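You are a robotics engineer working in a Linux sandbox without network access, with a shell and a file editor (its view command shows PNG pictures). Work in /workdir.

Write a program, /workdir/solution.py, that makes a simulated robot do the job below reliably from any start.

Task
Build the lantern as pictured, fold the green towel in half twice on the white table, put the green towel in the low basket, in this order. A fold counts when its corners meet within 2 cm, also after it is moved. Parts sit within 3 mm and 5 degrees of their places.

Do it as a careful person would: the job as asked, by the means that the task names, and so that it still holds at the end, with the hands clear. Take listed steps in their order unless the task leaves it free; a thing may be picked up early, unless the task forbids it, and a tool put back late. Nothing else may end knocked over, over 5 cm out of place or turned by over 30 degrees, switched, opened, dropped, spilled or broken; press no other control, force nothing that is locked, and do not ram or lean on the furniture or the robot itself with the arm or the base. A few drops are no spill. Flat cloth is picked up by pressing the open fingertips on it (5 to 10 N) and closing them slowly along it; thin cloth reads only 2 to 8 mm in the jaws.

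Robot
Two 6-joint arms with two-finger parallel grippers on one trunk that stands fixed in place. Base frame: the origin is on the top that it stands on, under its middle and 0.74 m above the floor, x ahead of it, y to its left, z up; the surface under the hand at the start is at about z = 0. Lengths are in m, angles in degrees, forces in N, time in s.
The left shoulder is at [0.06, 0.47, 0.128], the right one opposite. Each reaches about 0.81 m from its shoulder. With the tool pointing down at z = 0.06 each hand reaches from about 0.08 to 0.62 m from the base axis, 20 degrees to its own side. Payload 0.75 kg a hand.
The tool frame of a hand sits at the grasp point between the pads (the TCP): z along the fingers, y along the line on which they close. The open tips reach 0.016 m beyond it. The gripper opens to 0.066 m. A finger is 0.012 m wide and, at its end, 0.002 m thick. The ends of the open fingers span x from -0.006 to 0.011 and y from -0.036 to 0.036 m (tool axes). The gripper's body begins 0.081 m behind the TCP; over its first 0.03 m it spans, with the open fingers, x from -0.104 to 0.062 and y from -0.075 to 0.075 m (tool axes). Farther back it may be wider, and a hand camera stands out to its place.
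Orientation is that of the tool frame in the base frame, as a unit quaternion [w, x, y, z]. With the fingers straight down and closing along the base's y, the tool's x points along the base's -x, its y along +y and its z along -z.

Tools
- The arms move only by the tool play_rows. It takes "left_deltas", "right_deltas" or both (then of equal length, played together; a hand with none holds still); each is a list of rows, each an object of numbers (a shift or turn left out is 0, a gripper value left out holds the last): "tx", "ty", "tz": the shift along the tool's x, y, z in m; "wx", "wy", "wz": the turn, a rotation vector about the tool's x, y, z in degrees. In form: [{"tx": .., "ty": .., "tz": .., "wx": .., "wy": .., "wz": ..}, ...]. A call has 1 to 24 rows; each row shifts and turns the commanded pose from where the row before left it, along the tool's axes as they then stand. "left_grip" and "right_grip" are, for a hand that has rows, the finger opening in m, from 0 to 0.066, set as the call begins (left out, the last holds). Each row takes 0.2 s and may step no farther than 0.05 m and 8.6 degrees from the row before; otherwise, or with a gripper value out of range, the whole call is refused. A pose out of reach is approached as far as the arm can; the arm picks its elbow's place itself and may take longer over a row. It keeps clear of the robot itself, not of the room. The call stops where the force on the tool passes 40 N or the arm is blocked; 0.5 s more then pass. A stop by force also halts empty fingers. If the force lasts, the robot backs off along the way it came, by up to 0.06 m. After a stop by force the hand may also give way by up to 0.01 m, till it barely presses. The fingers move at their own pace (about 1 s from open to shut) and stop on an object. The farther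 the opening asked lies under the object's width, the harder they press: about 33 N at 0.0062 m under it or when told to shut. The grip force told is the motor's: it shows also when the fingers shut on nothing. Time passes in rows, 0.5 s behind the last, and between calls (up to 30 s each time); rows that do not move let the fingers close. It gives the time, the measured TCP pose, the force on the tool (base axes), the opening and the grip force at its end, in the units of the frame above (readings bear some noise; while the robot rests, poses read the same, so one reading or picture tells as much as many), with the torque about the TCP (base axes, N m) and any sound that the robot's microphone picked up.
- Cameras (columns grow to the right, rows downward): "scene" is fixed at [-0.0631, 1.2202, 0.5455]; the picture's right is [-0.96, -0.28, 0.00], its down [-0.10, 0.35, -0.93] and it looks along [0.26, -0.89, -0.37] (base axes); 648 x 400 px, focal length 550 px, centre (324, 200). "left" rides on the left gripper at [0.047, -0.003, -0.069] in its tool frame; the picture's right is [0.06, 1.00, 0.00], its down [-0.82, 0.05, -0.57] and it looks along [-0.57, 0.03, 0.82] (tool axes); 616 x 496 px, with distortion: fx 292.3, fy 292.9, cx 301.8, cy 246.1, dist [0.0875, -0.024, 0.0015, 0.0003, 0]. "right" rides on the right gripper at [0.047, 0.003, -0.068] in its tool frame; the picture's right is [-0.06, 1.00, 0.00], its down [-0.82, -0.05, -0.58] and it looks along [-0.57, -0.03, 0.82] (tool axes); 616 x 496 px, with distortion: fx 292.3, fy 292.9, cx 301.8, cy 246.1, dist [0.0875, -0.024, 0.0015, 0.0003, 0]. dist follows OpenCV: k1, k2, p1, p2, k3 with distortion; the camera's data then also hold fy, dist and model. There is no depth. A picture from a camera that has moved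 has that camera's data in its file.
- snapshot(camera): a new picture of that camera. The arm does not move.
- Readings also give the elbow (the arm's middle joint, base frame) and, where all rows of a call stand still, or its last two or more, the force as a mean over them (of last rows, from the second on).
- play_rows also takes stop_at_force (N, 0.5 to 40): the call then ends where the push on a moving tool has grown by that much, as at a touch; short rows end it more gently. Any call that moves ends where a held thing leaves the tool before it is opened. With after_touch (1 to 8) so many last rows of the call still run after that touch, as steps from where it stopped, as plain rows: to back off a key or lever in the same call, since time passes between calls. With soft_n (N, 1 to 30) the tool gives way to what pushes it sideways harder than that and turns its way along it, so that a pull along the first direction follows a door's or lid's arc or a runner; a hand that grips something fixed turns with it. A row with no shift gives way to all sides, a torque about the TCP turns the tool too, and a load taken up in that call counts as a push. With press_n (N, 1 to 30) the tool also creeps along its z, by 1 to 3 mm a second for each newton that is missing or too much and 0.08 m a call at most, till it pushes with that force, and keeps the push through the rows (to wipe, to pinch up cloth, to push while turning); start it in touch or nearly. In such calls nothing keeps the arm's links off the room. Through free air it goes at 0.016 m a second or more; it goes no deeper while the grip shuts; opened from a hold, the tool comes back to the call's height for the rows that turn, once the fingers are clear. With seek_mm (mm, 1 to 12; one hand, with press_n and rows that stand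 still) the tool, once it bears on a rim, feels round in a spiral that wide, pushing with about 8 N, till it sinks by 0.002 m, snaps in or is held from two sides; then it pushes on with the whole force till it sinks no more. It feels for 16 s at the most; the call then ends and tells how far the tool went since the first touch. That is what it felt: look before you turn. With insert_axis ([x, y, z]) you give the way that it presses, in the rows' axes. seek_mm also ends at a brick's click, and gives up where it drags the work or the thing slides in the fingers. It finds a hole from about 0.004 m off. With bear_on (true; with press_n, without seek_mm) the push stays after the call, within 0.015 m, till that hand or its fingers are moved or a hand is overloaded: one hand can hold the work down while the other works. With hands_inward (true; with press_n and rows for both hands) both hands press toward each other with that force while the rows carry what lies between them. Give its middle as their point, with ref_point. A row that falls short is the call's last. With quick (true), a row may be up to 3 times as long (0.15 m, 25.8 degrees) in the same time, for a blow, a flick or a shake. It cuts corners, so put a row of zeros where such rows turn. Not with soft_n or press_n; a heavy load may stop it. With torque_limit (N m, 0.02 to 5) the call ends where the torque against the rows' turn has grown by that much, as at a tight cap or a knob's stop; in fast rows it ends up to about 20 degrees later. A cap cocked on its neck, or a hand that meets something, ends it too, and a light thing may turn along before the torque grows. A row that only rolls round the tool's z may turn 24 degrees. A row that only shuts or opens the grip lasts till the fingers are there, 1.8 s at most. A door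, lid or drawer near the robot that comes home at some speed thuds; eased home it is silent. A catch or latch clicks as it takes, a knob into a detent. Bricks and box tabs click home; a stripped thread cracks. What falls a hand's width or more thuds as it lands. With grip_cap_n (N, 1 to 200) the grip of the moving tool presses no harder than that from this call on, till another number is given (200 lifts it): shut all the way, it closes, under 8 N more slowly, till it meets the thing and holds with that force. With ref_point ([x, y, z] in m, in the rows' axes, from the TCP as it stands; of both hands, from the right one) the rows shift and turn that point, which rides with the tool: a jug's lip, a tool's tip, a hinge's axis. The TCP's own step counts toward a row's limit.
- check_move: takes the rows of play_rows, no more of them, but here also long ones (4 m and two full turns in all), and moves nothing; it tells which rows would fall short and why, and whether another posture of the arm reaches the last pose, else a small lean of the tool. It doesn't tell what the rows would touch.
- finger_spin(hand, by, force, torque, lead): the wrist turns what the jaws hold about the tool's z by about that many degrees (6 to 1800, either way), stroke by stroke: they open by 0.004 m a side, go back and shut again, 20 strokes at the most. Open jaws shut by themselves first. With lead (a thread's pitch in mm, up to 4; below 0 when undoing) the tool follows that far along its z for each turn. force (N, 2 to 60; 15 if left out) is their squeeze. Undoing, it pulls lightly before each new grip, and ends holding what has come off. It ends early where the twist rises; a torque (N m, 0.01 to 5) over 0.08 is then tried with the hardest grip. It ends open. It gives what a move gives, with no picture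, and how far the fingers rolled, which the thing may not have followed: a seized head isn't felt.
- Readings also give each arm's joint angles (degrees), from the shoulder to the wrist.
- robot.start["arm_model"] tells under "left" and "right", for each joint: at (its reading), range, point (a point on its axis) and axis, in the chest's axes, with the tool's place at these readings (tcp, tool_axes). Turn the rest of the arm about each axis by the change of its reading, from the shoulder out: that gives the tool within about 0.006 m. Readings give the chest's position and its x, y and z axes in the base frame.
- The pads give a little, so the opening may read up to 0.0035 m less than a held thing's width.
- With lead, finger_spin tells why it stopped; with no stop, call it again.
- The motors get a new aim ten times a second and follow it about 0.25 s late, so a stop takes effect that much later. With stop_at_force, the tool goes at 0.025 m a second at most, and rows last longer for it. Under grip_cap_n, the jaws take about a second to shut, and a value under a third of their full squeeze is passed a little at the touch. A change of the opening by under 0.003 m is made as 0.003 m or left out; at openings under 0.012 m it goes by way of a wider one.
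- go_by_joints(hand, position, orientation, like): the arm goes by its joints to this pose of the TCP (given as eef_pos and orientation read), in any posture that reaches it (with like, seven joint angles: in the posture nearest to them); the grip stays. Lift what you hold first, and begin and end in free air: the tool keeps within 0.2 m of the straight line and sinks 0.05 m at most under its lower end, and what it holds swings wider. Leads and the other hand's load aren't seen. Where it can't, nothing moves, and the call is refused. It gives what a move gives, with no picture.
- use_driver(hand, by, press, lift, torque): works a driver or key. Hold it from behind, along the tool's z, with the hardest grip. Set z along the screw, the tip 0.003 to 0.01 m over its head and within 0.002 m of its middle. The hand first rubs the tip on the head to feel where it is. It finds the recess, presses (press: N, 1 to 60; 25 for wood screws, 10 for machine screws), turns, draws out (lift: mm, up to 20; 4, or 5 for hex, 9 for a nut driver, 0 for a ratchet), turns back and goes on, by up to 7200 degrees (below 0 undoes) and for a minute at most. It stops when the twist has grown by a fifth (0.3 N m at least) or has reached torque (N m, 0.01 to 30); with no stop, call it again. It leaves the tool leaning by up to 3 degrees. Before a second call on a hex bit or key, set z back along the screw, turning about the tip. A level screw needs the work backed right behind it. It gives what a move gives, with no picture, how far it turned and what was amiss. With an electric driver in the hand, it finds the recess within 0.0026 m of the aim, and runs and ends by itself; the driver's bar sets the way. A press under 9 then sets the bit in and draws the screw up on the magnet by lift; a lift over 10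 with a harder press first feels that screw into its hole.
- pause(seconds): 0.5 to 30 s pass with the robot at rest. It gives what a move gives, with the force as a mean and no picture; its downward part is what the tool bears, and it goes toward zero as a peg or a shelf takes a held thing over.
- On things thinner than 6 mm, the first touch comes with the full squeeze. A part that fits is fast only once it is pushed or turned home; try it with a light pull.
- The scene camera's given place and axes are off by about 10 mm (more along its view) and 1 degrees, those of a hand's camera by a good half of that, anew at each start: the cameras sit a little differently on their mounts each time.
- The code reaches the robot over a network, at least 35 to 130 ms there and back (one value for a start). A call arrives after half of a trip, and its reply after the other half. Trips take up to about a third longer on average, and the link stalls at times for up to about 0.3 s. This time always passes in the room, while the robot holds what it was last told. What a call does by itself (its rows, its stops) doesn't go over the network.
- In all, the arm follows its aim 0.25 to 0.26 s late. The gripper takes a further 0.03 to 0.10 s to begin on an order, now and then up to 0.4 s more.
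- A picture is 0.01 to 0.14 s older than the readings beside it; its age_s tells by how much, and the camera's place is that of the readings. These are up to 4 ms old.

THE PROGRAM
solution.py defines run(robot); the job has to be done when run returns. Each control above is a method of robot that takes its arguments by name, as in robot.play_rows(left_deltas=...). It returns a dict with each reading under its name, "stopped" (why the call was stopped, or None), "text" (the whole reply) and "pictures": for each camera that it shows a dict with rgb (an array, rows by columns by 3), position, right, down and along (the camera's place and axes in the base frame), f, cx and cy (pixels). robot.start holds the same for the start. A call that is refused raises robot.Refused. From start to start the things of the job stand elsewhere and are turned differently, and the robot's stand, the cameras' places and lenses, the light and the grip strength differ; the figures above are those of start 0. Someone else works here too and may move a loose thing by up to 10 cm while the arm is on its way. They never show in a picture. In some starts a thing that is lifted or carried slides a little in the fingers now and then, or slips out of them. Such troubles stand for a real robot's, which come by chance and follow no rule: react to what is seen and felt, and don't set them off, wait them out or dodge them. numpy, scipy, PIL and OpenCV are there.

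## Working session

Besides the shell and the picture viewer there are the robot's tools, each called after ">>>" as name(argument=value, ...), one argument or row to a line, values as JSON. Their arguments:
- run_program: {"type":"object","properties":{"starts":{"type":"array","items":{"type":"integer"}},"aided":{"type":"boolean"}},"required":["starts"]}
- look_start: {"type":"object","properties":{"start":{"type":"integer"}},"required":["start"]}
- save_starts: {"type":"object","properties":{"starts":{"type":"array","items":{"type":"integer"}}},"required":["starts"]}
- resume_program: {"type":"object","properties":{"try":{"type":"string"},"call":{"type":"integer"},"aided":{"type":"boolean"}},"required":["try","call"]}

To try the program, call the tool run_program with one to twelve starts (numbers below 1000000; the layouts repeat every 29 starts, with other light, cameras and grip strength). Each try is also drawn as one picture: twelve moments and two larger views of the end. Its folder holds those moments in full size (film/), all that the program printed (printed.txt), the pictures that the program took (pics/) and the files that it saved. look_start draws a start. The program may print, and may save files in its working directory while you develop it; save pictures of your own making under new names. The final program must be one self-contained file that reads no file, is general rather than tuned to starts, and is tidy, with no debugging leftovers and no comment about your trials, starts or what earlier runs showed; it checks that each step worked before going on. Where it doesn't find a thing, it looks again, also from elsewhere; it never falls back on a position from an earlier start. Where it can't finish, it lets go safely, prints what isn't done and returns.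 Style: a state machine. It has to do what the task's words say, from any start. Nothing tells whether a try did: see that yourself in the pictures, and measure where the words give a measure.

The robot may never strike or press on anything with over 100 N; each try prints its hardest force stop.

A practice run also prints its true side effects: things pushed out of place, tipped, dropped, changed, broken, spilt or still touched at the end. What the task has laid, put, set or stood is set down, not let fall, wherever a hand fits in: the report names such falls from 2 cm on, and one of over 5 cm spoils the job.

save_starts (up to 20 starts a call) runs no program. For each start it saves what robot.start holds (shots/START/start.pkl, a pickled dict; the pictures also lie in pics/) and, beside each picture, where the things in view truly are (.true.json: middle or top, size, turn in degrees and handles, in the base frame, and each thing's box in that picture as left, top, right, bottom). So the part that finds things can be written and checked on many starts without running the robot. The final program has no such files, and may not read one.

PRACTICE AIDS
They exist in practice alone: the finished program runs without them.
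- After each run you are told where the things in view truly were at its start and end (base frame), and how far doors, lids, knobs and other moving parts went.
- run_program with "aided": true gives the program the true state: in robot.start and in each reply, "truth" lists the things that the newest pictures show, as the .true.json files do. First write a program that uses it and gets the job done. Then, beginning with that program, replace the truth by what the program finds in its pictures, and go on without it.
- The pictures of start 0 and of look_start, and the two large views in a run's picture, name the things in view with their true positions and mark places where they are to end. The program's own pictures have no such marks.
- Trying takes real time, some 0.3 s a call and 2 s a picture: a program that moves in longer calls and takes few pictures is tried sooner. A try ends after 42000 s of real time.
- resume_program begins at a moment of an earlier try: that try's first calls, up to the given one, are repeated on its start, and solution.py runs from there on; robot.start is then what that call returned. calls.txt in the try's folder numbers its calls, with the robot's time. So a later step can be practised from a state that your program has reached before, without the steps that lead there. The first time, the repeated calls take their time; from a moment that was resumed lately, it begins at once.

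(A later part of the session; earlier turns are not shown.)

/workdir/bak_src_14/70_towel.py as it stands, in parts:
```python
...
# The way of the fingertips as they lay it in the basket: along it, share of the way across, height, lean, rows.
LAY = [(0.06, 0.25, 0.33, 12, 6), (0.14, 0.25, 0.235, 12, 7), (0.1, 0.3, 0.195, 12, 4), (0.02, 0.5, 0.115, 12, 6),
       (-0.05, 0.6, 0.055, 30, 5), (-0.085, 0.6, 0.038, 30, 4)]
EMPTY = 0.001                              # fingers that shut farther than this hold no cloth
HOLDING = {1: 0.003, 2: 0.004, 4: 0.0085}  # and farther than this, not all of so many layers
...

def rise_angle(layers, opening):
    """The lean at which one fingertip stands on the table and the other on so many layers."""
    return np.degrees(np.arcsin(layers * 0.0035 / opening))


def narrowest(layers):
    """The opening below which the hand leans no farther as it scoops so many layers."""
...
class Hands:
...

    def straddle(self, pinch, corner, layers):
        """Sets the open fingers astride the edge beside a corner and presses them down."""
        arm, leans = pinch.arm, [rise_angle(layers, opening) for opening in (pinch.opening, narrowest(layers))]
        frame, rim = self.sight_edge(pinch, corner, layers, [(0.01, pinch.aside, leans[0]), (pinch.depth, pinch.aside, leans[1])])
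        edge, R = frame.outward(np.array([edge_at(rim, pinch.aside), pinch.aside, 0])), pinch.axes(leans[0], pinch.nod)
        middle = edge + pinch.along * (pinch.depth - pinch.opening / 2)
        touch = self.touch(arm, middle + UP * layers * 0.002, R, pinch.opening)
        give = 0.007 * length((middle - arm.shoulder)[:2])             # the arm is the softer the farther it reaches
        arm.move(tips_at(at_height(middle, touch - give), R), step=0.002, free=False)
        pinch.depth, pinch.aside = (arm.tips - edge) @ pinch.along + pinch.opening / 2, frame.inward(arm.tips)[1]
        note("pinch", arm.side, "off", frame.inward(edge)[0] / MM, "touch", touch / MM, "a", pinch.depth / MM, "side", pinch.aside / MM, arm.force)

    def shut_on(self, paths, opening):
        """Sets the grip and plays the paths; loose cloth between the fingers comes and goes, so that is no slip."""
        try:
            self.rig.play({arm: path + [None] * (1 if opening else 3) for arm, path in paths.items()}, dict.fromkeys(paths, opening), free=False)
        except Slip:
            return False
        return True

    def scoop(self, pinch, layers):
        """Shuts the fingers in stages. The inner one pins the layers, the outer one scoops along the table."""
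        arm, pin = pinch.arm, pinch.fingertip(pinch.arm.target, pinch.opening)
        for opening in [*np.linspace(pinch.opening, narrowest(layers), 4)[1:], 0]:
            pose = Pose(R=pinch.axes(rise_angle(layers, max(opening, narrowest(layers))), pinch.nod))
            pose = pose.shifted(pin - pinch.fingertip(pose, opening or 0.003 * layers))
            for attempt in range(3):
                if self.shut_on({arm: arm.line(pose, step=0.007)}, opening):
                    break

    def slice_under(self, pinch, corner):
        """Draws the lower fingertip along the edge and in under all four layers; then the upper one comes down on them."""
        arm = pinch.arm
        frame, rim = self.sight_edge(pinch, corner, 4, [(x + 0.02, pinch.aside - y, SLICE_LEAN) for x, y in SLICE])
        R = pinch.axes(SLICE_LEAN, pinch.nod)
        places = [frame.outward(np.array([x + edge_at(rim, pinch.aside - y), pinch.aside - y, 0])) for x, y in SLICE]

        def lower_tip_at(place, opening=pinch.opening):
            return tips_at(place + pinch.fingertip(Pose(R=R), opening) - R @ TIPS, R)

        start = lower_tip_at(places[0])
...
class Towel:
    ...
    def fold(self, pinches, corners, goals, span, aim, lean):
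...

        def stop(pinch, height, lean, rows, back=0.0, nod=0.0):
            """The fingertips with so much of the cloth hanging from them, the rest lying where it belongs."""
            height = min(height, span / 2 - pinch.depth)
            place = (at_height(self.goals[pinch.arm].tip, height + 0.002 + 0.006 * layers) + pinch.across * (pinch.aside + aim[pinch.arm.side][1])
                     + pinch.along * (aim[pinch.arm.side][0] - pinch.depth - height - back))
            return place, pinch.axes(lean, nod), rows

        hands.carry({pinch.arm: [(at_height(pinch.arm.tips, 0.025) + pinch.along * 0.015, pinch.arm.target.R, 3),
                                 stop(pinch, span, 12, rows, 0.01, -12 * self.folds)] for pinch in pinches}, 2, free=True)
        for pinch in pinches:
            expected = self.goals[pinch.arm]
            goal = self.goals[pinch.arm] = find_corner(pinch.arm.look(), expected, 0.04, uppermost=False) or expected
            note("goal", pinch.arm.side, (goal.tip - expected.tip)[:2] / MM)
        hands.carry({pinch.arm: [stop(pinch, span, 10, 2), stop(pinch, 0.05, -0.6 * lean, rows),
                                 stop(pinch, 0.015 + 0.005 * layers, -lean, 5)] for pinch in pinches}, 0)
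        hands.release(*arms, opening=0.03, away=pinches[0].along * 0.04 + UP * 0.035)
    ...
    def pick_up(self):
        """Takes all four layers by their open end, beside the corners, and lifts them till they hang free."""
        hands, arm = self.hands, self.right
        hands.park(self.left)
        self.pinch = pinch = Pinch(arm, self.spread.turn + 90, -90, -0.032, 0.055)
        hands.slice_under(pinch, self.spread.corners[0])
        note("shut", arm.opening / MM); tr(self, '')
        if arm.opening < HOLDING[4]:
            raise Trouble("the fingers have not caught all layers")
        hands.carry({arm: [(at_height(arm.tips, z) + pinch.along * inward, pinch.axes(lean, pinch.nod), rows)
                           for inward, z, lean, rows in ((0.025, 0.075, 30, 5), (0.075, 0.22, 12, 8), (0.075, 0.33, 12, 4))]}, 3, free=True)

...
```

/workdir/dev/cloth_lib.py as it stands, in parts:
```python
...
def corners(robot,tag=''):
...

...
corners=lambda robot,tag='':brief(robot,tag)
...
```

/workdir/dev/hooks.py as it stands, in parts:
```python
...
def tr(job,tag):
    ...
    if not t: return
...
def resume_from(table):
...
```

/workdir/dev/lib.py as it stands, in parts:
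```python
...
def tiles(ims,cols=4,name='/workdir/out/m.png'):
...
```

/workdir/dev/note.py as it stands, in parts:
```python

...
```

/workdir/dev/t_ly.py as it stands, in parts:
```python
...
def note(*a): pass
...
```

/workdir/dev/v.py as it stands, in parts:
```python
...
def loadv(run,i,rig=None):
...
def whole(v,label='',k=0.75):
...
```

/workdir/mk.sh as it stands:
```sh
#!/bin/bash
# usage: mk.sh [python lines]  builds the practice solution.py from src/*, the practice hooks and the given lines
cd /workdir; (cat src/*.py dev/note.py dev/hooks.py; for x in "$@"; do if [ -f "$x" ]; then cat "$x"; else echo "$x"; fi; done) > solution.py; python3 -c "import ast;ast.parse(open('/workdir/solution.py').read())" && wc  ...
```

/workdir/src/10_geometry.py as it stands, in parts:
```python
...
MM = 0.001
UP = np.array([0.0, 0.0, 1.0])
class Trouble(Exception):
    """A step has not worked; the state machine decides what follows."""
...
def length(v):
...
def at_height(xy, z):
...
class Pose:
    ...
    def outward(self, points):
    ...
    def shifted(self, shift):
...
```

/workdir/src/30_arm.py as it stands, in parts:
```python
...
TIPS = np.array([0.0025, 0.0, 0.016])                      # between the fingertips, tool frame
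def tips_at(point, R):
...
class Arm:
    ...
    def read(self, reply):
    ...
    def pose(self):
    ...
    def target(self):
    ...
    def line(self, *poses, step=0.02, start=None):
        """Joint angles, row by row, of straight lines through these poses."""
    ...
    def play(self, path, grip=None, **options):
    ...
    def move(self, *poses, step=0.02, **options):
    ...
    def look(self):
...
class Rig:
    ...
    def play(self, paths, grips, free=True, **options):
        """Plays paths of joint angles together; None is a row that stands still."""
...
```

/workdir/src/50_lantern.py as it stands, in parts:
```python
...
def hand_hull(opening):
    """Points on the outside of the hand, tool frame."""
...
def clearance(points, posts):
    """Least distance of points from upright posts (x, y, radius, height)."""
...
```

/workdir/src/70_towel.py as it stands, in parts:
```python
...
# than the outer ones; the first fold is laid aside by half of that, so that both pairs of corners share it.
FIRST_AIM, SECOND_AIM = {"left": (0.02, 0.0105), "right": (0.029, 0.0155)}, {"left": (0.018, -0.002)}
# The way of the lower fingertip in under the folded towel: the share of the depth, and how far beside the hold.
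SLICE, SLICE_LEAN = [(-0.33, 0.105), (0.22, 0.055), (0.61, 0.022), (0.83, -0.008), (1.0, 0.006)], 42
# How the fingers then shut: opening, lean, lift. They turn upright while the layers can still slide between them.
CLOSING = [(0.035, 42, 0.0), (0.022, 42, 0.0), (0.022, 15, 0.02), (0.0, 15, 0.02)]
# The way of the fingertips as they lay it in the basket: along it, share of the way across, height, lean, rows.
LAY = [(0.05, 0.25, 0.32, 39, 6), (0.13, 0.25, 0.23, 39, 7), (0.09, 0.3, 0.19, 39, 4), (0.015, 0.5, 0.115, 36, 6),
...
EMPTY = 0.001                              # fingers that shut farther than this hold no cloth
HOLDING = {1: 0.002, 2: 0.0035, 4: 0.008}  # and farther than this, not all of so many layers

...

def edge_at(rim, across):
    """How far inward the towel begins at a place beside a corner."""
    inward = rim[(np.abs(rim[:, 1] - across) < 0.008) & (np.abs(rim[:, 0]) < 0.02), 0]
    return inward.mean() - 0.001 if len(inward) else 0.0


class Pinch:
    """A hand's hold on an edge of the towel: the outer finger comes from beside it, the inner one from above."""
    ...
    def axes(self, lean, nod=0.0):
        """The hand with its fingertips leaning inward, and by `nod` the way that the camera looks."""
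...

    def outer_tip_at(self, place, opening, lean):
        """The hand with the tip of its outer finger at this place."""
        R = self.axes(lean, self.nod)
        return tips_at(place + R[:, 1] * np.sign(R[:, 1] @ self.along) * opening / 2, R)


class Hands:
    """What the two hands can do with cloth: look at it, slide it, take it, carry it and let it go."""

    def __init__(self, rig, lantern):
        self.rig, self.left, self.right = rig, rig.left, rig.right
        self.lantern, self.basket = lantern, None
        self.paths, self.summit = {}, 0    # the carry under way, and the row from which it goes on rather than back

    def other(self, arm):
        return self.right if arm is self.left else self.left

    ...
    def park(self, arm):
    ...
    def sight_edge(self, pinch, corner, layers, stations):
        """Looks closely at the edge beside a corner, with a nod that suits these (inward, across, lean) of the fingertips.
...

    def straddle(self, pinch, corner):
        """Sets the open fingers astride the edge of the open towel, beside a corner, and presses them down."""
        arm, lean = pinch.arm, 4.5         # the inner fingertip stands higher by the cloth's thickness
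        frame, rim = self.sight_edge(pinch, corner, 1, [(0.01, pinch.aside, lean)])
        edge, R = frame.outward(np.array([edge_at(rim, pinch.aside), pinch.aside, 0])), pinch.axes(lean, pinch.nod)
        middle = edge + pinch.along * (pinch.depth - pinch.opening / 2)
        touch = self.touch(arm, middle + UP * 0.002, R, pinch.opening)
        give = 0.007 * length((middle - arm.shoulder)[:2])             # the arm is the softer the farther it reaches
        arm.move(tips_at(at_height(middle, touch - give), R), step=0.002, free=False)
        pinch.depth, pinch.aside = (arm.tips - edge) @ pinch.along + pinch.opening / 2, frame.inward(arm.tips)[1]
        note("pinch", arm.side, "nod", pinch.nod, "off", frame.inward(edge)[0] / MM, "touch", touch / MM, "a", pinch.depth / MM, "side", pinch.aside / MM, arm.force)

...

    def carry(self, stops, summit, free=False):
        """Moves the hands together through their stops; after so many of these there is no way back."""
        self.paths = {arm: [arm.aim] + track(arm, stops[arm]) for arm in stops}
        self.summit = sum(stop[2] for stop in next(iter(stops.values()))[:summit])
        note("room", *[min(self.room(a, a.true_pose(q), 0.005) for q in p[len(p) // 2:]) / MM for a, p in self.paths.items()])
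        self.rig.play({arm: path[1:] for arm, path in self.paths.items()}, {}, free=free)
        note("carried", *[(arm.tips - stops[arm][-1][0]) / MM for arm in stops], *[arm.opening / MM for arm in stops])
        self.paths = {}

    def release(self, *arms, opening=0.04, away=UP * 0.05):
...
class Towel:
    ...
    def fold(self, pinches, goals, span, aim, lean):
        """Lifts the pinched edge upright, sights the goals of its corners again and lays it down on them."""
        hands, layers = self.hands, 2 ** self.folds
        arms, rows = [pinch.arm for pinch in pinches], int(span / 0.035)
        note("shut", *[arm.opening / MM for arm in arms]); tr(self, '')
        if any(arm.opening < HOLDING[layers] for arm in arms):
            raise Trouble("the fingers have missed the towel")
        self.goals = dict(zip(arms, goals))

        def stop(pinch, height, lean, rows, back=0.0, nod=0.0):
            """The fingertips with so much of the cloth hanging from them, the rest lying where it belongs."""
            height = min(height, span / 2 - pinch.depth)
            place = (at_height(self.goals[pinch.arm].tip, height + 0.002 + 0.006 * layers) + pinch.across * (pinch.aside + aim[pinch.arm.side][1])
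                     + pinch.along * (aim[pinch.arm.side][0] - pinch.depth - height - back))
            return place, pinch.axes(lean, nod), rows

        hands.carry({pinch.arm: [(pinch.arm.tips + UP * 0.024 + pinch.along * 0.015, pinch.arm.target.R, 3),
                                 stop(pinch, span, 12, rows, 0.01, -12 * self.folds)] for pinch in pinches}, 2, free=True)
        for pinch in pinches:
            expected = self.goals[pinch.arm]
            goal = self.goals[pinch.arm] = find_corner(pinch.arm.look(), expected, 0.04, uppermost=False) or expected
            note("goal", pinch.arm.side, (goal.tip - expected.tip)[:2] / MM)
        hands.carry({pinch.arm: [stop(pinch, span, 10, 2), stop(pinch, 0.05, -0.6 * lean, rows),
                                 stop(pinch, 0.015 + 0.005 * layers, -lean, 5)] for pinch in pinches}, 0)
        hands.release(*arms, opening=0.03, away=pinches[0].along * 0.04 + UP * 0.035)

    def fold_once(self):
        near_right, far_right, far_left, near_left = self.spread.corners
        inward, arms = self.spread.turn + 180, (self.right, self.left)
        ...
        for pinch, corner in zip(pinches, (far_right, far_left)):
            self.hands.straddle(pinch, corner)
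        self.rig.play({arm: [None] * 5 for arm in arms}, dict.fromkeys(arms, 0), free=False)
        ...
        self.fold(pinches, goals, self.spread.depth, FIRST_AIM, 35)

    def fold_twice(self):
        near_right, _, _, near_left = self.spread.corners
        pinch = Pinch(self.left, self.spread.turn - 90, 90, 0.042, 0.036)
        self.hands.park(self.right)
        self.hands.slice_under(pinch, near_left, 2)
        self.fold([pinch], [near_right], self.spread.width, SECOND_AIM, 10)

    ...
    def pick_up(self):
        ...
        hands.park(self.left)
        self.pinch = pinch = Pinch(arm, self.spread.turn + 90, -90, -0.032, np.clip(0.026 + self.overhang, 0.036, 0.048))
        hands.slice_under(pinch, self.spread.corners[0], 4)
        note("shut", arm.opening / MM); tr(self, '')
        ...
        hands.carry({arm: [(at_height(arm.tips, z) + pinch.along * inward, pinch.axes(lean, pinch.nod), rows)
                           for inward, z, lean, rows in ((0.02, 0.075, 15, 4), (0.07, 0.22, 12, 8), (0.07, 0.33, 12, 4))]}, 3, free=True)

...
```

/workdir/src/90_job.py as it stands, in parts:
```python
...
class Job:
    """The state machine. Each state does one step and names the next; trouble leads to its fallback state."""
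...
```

View /workdir/runs/115_start231/film.png

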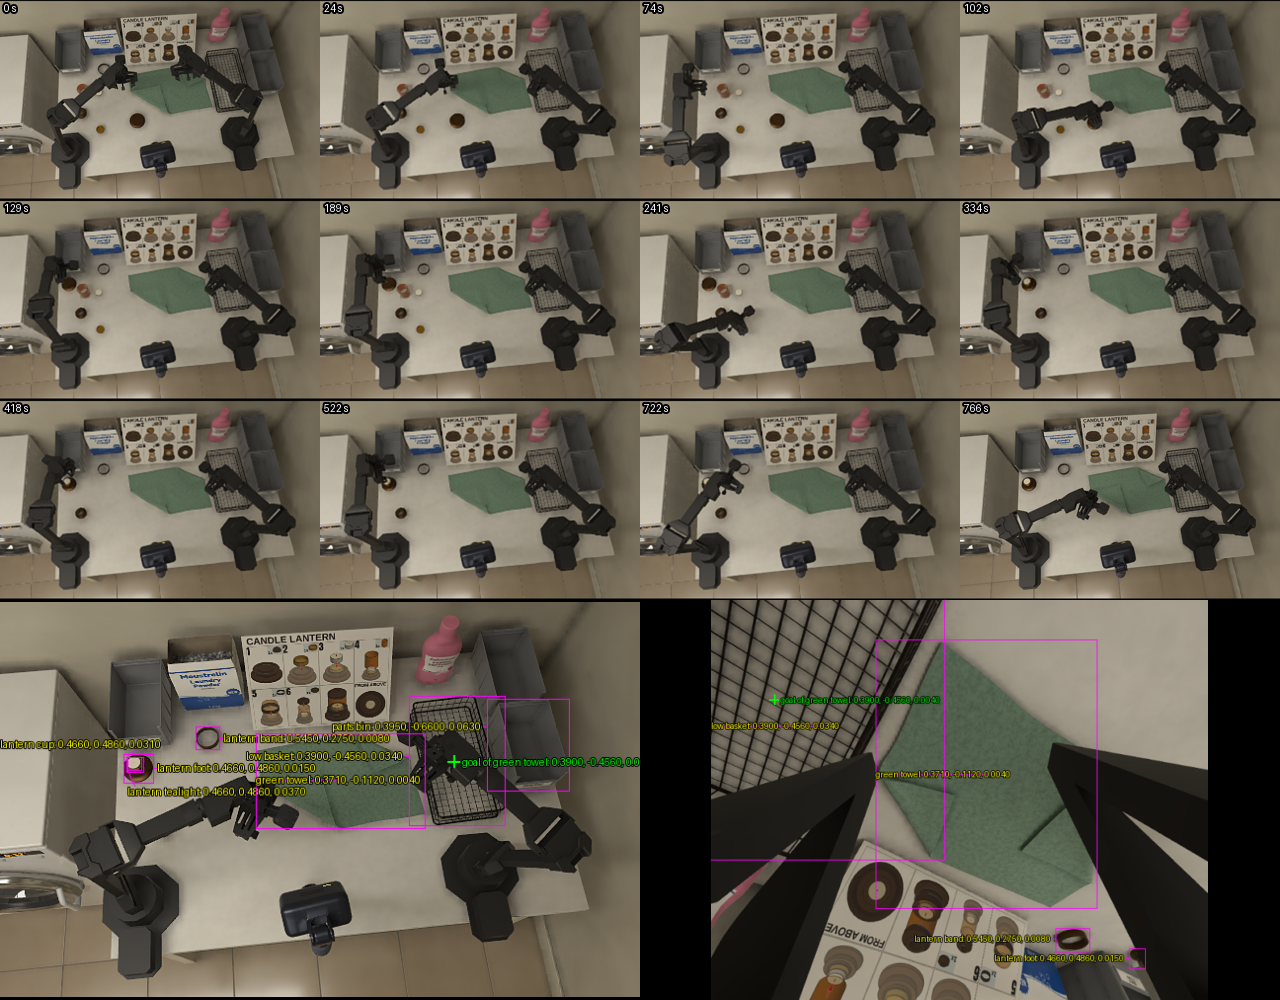

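```bash
cd /workdir && python3 - <<'E'
p='src/70_towel.py'; s=open(p).read()
def cut(a,b,new):
    global s
    i=s.index(a); j=s.index(b,i); s=s[:i]+new+s[j:]
s=s.replace('{"left": (0.018, -0.002)}','{"left": (0.022, -0.004)}')
cut("# How the fingers then shut","# The way of the fingertips as they lay","")
cut("LAY = [","EMPTY =",'''LAY = [(0.06, 0.25, 0.33, 12, 6), (0.14, 0.25, 0.235, 12, 7), (0.1, 0.3, 0.195, 12, 4), (0.02, 0.5, 0.115, 12, 6),
       (-0.05, 0.6, 0.055, 30, 5), (-0.085, 0.6, 0.038, 30, 4)]
''')
s=s.replace("HOLDING = {1: 0.002, 2: 0.0035, 4: 0.008}  #","HOLDING = {1: 0.002, 2: 0.004, 4: 0.0085}  #")
s=s.replace("def edge_at(",'''def rise_angle(layers, opening):
    """The lean at which one fingertip stands on the table and the other on so many layers."""
    return np.degrees(np.arcsin(layers * 0.0035 / max(opening, 0.007 * layers)))


def edge_at(''')
cut("    def outer_tip_at","\n\nclass Hands",'''    def pose(self, tips, lean):
        return tips_at(tips, self.axes(lean, self.nod))

    def gape(self, opening, lean):
        """From between the fingertips to the tip of the inner finger."""
        jaws = self.axes(lean, self.nod)[:, 1]
        return jaws * np.sign(jaws @ self.along) * opening / 2
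''')
cut("    def straddle","    def carry",'''    def straddle(self, pinch, corner, layers):
        """Sets the open fingers astride the edge beside a corner and presses them down."""
        arm, lean = pinch.arm, rise_angle(layers, pinch.opening)
        scooping = [(pinch.depth, pinch.aside, rise_angle(layers, 0))] if layers > 1 else []
        frame, rim = self.sight_edge(pinch, corner, layers, [(0.01, pinch.aside, lean)] + scooping)
        edge, R = frame.outward(np.array([edge_at(rim, pinch.aside), pinch.aside, 0])), pinch.axes(lean, pinch.nod)
        middle = edge + pinch.along * (pinch.depth - pinch.opening / 2)
        touch = self.touch(arm, middle + UP * layers * 0.002, R, pinch.opening)
        give = 0.007 * length((middle - arm.shoulder)[:2])             # the arm is the softer the farther it reaches
        arm.move(tips_at(at_height(middle, touch - give), R), step=0.002, free=False)
        pinch.depth, pinch.aside = (arm.tips - edge) @ pinch.along + pinch.opening / 2, frame.inward(arm.tips)[1]
        note("pinch", arm.side, "nod", pinch.nod, "off", frame.inward(edge)[0] / MM, "touch", touch / MM, "a", pinch.depth / MM, "side", pinch.aside / MM, arm.force)

    def narrow(self, arm, opening, pose, step):
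        """Sets the grip on the way to a pose; loose cloth between the fingers comes and goes, so that is no slip."""
        for attempt in range(3):
            try:
                return arm.play(arm.line(pose, step=step) + [None] * (1 if opening else 3), opening, free=False)
            except Slip:
                continue

    def scoop(self, pinch):
        """Shuts the fingers on two layers in stages. The inner one pins them, the outer one scoops along the table."""
        pin = pinch.arm.target.outward(TIPS) + pinch.gape(pinch.opening, rise_angle(2, pinch.opening))
        for opening in (0.041, 0.028, 0.014, 0):
            lean = rise_angle(2, opening)
            self.narrow(pinch.arm, opening, pinch.pose(pin - pinch.gape(opening or 0.006, lean), lean), 0.007)

    def slice_under(self, pinch, corner):
        """Draws the outer fingertip along the edge and in under all four layers; then the inner one comes down on them."""
        arm, way = pinch.arm, [(share * pinch.depth, pinch.aside - beside) for share, beside in SLICE]
        frame, rim = self.sight_edge(pinch, corner, 4, [(x + 0.02, y, SLICE_LEAN) for x, y in way])
        places = [frame.outward(np.array([x + edge_at(rim, y), y, 0])) for x, y in way]

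        def outer_tip_at(place, opening=pinch.opening):
            return pinch.pose(place + pinch.gape(opening, SLICE_LEAN), SLICE_LEAN)

        start = outer_tip_at(places[0])
        if self.basket.clearance(start.outward(hand_hull(pinch.opening))) < 0.005:
            raise Trouble("the basket is in the hand's way")
        arm.play(arm.line(start.shifted(UP * 0.025)), pinch.opening)
        table = UP * (self.touch(arm, start.outward(TIPS), start.R) - start.outward(TIPS)[2] - 0.001)
        note("pinch", arm.side, "depth", pinch.depth / MM, "edge", np.array([edge_at(rim, y) for x, y in way]) / MM, "nod", pinch.nod, "touch", table[2] / MM + 1)
        arm.move(*(outer_tip_at(place + table) for place in places), step=0.005, free=False)
        for opening in (0.035, 0.02, 0):
            self.narrow(arm, opening, outer_tip_at(places[-1] + table, opening or 0.012), 0.005)

''')
s=s.replace("self.hands.straddle(pinch, corner)","self.hands.straddle(pinch, corner, 1)")
s=s.replace("(pinch.arm.tips + UP * 0.024 + pinch.along * 0.015,","(at_height(pinch.arm.tips, 0.025) + pinch.along * 0.015,")
s=s.replace("Pinch(self.left, self.spread.turn - 90, 90, 0.042, 0.036)","Pinch(self.left, self.spread.turn - 90, 90, 0.05, 0.05)")
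s=s.replace("        self.hands.slice_under(pinch, near_left, 2)\n","        self.hands.straddle(pinch, near_left, 2)\n        self.hands.scoop(pinch)\n")
s=s.replace("hands.slice_under(pinch, self.spread.corners[0], 4)","hands.slice_under(pinch, self.spread.corners[0])")
s=s.replace("np.clip(0.026 + self.overhang, 0.036, 0.048)","np.clip(0.02 + self.overhang, 0.036, 0.048)")
s=s.replace("((0.02, 0.075, 15, 4), (0.07, 0.22, 12, 8), (0.07, 0.33, 12, 4))","((0.025, 0.075, 30, 5), (0.075, 0.22, 12, 8), (0.075, 0.33, 12, 4))")
open(p,'w').write(s)
E
cat > dev/p_s3.py <<'E'
resume_from({234:('115_start234',474),239:('115_start239',568),236:('115_start236',434),238:('115_start238',401)})
def _pick(job):
    T=job.towel; H=T.hands; arm=T.right; H.park(T.left)
    pinch=Pinch(arm,T.spread.turn+90,-90,-0.032,np.clip(0.02+T.overhang,0.036,0.048)); H.slice_under(pinch,T.spread.corners[0])
    note('shut',arm.opening/MM,T.spread.corners[0].tip/MM); tr(job,''); p=arm.tips
    for inward,z,lean in ((0.025,0.075,30),(0.04,0.1,20),(0.055,0.13,12)):
        H.carry({arm:[(at_height(p,z)+pinch.along*inward,pinch.axes(lean,pinch.nod),4)]},0,free=True); arm.look(); tr(job,'')
    H.carry({arm:[(at_height(p,0.075)+pinch.along*0.025,pinch.axes(30,pinch.nod),5),(p+UP*0.003,pinch.axes(42,pinch.nod),5)]},0); H.release(arm,away=-arm.target.R[:,2]*0.06); tr(job,'')
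    return None
Job.pick_up_towel=_pick
E
./mk.sh dev/p_s3.py
```

```text
2250 solution.py
```

>>> resume_program(
  try="115_start234",
  call=474,
  aided=true,
)

```text
start 234: the program ran to its end; ended at 836 s after 25 calls; force stops 0; side effects: none; picture: runs/117_start234/film.png
truly, at the start (base frame, m): lantern foot middle [0.176, 0.269, 0.015], turned -8.0 degrees; lantern cup middle [0.418, 0.377, 0.007], turned -84.0 degrees; lantern tealight middle [0.264, 0.118, 0.009], turned -103.0 degrees; lantern glass middle [0.32, 0.317, 0.035], turned 168.0 degrees; lantern band middle [0.5, 0.286, 0.008], turned 100.0 degrees; lantern crown middle [0.318, 0.463, 0.013], turned -140.0 degrees; green towel middle [0.327, -0.092, 0.004], its own corners [[0.229, -0.343, 0.003], [0.35, -0.199, 0.008], [0.408, 0.164, 0.003], [0.349, -0.029, 0.008]], 81% lying open; white table top [0.35, -0.1, 0.0], turned -90.0 degrees; low basket top [0.388, -0.462, 0.004], turned -91.0 degrees; leaflet middle [0.626, -0.094, 0.133], turned -92.0 degrees; laundry powder box middle [0.7, 0.25, 0.118], turned -90.0 degrees; low basket middle [0.388, -0.462, 0.034], turned -91.0 degrees
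truly, at the end (base frame, m): lantern foot middle [0.453, 0.48, 0.015], turned -46.0 degrees; lantern cup middle [0.454, 0.48, 0.031], turned -168.0 degrees; lantern tealight middle [0.455, 0.48, 0.037], turned -131.0 degrees; lantern glass middle [0.454, 0.481, 0.059], turned 89.0 degrees; lantern band middle [0.455, 0.48, 0.032], turned 82.0 degrees; lantern crown middle [0.454, 0.481, 0.1], turned 144.0 degrees; green towel middle [0.265, -0.048, 0.012], its own corners [[0.188, -0.143, 0.003], [0.202, -0.152, 0.008], [0.199, -0.168, 0.011], [0.195, -0.149, 0.02]], 27% lying open; white table top [0.35, -0.1, 0.0], turned -90.0 degrees; low basket top [0.388, -0.462, 0.004], turned -91.0 degrees; low basket middle [0.388, -0.462, 0.034], turned -91.0 degrees; leaflet middle [0.633, -0.095, 0.133], turned -90.0 degrees
```

>>> resume_program(
  try="115_start239",
  call=568,
  aided=true,
)

```text
start 239: the program ran to its end; ended at 1017 s after 32 calls; force stops 6, the hardest at 52 N; side effects: none; picture: runs/118_start239/film.png
truly, at the start (base frame, m): lantern foot middle [0.139, 0.131, 0.015], turned 148.0 degrees; lantern cup middle [0.267, 0.408, 0.007], turned -86.0 degrees; lantern tealight middle [0.35, 0.235, 0.009], turned -60.0 degrees; lantern glass middle [0.539, 0.197, 0.035], turned 154.0 degrees; lantern band middle [0.445, 0.315, 0.008], turned 156.0 degrees; lantern crown middle [0.174, 0.343, 0.013], turned 86.0 degrees; green towel middle [0.371, -0.112, 0.004], its own corners [[0.237, -0.346, 0.003], [0.378, -0.221, 0.008], [0.489, 0.13, 0.003], [0.402, -0.053, 0.008]], 81% lying open; white table top [0.35, -0.1, 0.0], turned -90.0 degrees; low basket top [0.407, -0.45, 0.004], turned -89.0 degrees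; leaflet middle [0.653, -0.1, 0.133], turned -87.0 degrees; low basket middle [0.407, -0.45, 0.034], turned -89.0 degrees; laundry powder box middle [0.7, 0.25, 0.118], turned -90.0 degrees
truly, at the end (base frame, m): lantern foot middle [0.395, 0.428, 0.015], turned -147.0 degrees; lantern cup middle [0.395, 0.428, 0.031], turned -79.0 degrees; lantern tealight middle [0.394, 0.427, 0.037], turned -30.0 degrees; lantern glass middle [0.396, 0.429, 0.059], turned 173.0 degrees; lantern band middle [0.396, 0.428, 0.032], turned 171.0 degrees; lantern crown middle [0.397, 0.429, 0.1], turned 125.0 degrees; green towel middle [0.266, -0.05, 0.014], its own corners [[0.175, -0.135, 0.003], [0.205, -0.152, 0.007], [0.192, -0.149, 0.012], [0.188, -0.147, 0.018]], 27% lying open; white table top [0.35, -0.1, 0.0], turned -90.0 degrees; low basket top [0.407, -0.45, 0.004], turned -89.0 degrees; low basket middle [0.407, -0.45, 0.034], turned -89.0 degrees; leaflet middle [0.653, -0.1, 0.133], turned -87.0 degrees
```

>>> resume_program(
  try="115_start238",
  call=401,
  aided=true,
)

```text
start 238: the program ran to its end; ended at 703 s after 28 calls; force stops 0; side effects: none; picture: runs/119_start238/film.png
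truly, at the start (base frame, m): lantern foot middle [0.349, 0.245, 0.015], turned 161.0 degrees; lantern cup middle [0.264, 0.349, 0.007], turned 180.0 degrees; lantern tealight middle [0.23, 0.44, 0.009], turned -58.0 degrees; lantern glass middle [0.45, 0.496, 0.035], turned 28.0 degrees; lantern band middle [0.503, 0.371, 0.008], turned 5.0 degrees; lantern crown middle [0.37, 0.379, 0.013], turned -78.0 degrees; green towel middle [0.371, -0.062, 0.004], its own corners [[0.237, -0.296, 0.003], [0.378, -0.171, 0.008], [0.489, 0.18, 0.003], [0.402, -0.003, 0.008]], 81% lying open; white table top [0.35, -0.05, 0.0], turned -90.0 degrees; low basket top [0.432, -0.413, 0.004], turned -90.0 degrees; leaflet middle [0.635, -0.053, 0.133], turned -92.0 degrees; low basket middle [0.432, -0.413, 0.034], turned -90.0 degrees
truly, at the end (base frame, m): lantern foot middle [0.33, 0.492, 0.015], turned -157.0 degrees; lantern cup middle [0.331, 0.492, 0.031], turned -143.0 degrees; lantern tealight middle [0.331, 0.493, 0.037], turned -49.0 degrees; lantern glass middle [0.331, 0.493, 0.059], turned -9.0 degrees; lantern band middle [0.331, 0.493, 0.032], turned 28.0 degrees; lantern crown middle [0.331, 0.494, 0.1], turned -47.0 degrees; green towel middle [0.265, -0.061, 0.012], its own corners [[0.2, -0.163, 0.003], [0.204, -0.171, 0.007], [0.2, -0.175, 0.012], [0.195, -0.165, 0.02]], 27% lying open; white table top [0.35, -0.05, 0.0], turned -90.0 degrees; low basket top [0.432, -0.413, 0.004], turned -90.0 degrees; low basket middle [0.432, -0.413, 0.034], turned -90.0 degrees; leaflet middle [0.637, -0.052, 0.133], turned -92.0 degrees
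```

```bash
cd /workdir; for r in 117 118 119; do grep -E "^(shut|TRUTH|#|carried|pinch)" runs/$r*/notes.txt | cut -d'|' -f1 | sed 's/  */ /g' | tr '\n' ';'; echo; echo; done; python3 - <<'E'
import sys; sys.path.insert(0,'dev')
from v import *
tiles([whole(loadv(r,i),f'{r} {i}',0.62) for r in ('117','118','119') for i in (1,2,3)],3)
E
```

```text
# 0;pinch right depth 44.0 edge [ 9.4 4.2 0.8 -0.9 -0.9] nod 0 touch 5.4;shut 9.0 [ 208. -164.2 8. ];TRUTH 203,-143,3 207,-143,24 205,-154,41 200,-139,38 ;carried [-1.7 0.5 -1.3] 8.3;# 1;TRUTH 198,-143,3 207,-113,92 204,-121,109 198,-103,104 ;carried [ 0.2 -1.7 0. ] 8.3;# 2;TRUTH 197,-144,3 208,-96,122 206,-102,140 200,-84,132 ;carried [ 1.1 -0.2 -0.4] 8.3;# 3;TRUTH 192,-145,3 209,-76,153 207,-79,172 202,-62,162 ;carried [3.4 1.1 2.6] 8.0;TRUTH 188,-143,3 202,-152,8 200,-168,11 195,-149,20 ;TRUTH 188,-143,3 202,-152,8 199,-168,12 195,-149,20 ;

# 0;pinch right depth 44.1 edge [17. 9. 4.9 1. 2.9] nod -3 touch 1.7;shut 16.9 [ 209.9 -166.2 8. ];TRUTH 184,-129,6 192,-140,8 197,-148,26 192,-121,56 ;carried [ 0.3 -3.2 -2.4] 15.1;# 1;TRUTH 190,-117,52 197,-121,75 195,-120,87 190,-87,113 ;carried [ 0.1 -0.1 -0.7] 8.5;# 2;TRUTH 174,-133,3 194,-87,111 196,-85,127 188,-64,133 ;carried [ 0. -0.8 -0.8] 8.5;# 3;TRUTH 171,-133,8 194,-69,142 196,-67,158 188,-46,162 ;carried [0.7 4.5 5.6] 8.4;TRUTH 175,-135,3 205,-152,7 192,-149,13 188,-147,19 ;TRUTH 175,-135,3 205,-152,7 192,-149,12 188,-147,18 ;

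# 0;pinch right depth 36.9 edge [ 5.9 2.9 -0.2 -0.1 -1.4] nod -3 touch 2.2;shut 9.8 [ 205.9 -158.1 8. ];TRUTH 207,-141,14 209,-148,27 205,-147,43 203,-138,46 ;carried [-0.6 -1.6 -1.5] 8.8;# 1;TRUTH 207,-112,84 210,-118,98 207,-117,111 204,-107,113 ;carried [-0.4 -0.7 -1.5] 8.8;# 2;TRUTH 208,-94,112 211,-98,127 209,-94,141 206,-84,141 ;carried [ 0.3 -0.7 0.1] 8.8;# 3;TRUTH 210,-77,146 213,-78,161 210,-72,174 207,-63,173 ;carried [-1.1 3.9 4. ] 8.8;TRUTH 200,-163,3 204,-171,7 200,-175,13 195,-165,20 ;TRUTH 200,-163,3 204,-171,7 200,-175,12 195,-165,20 ;
```

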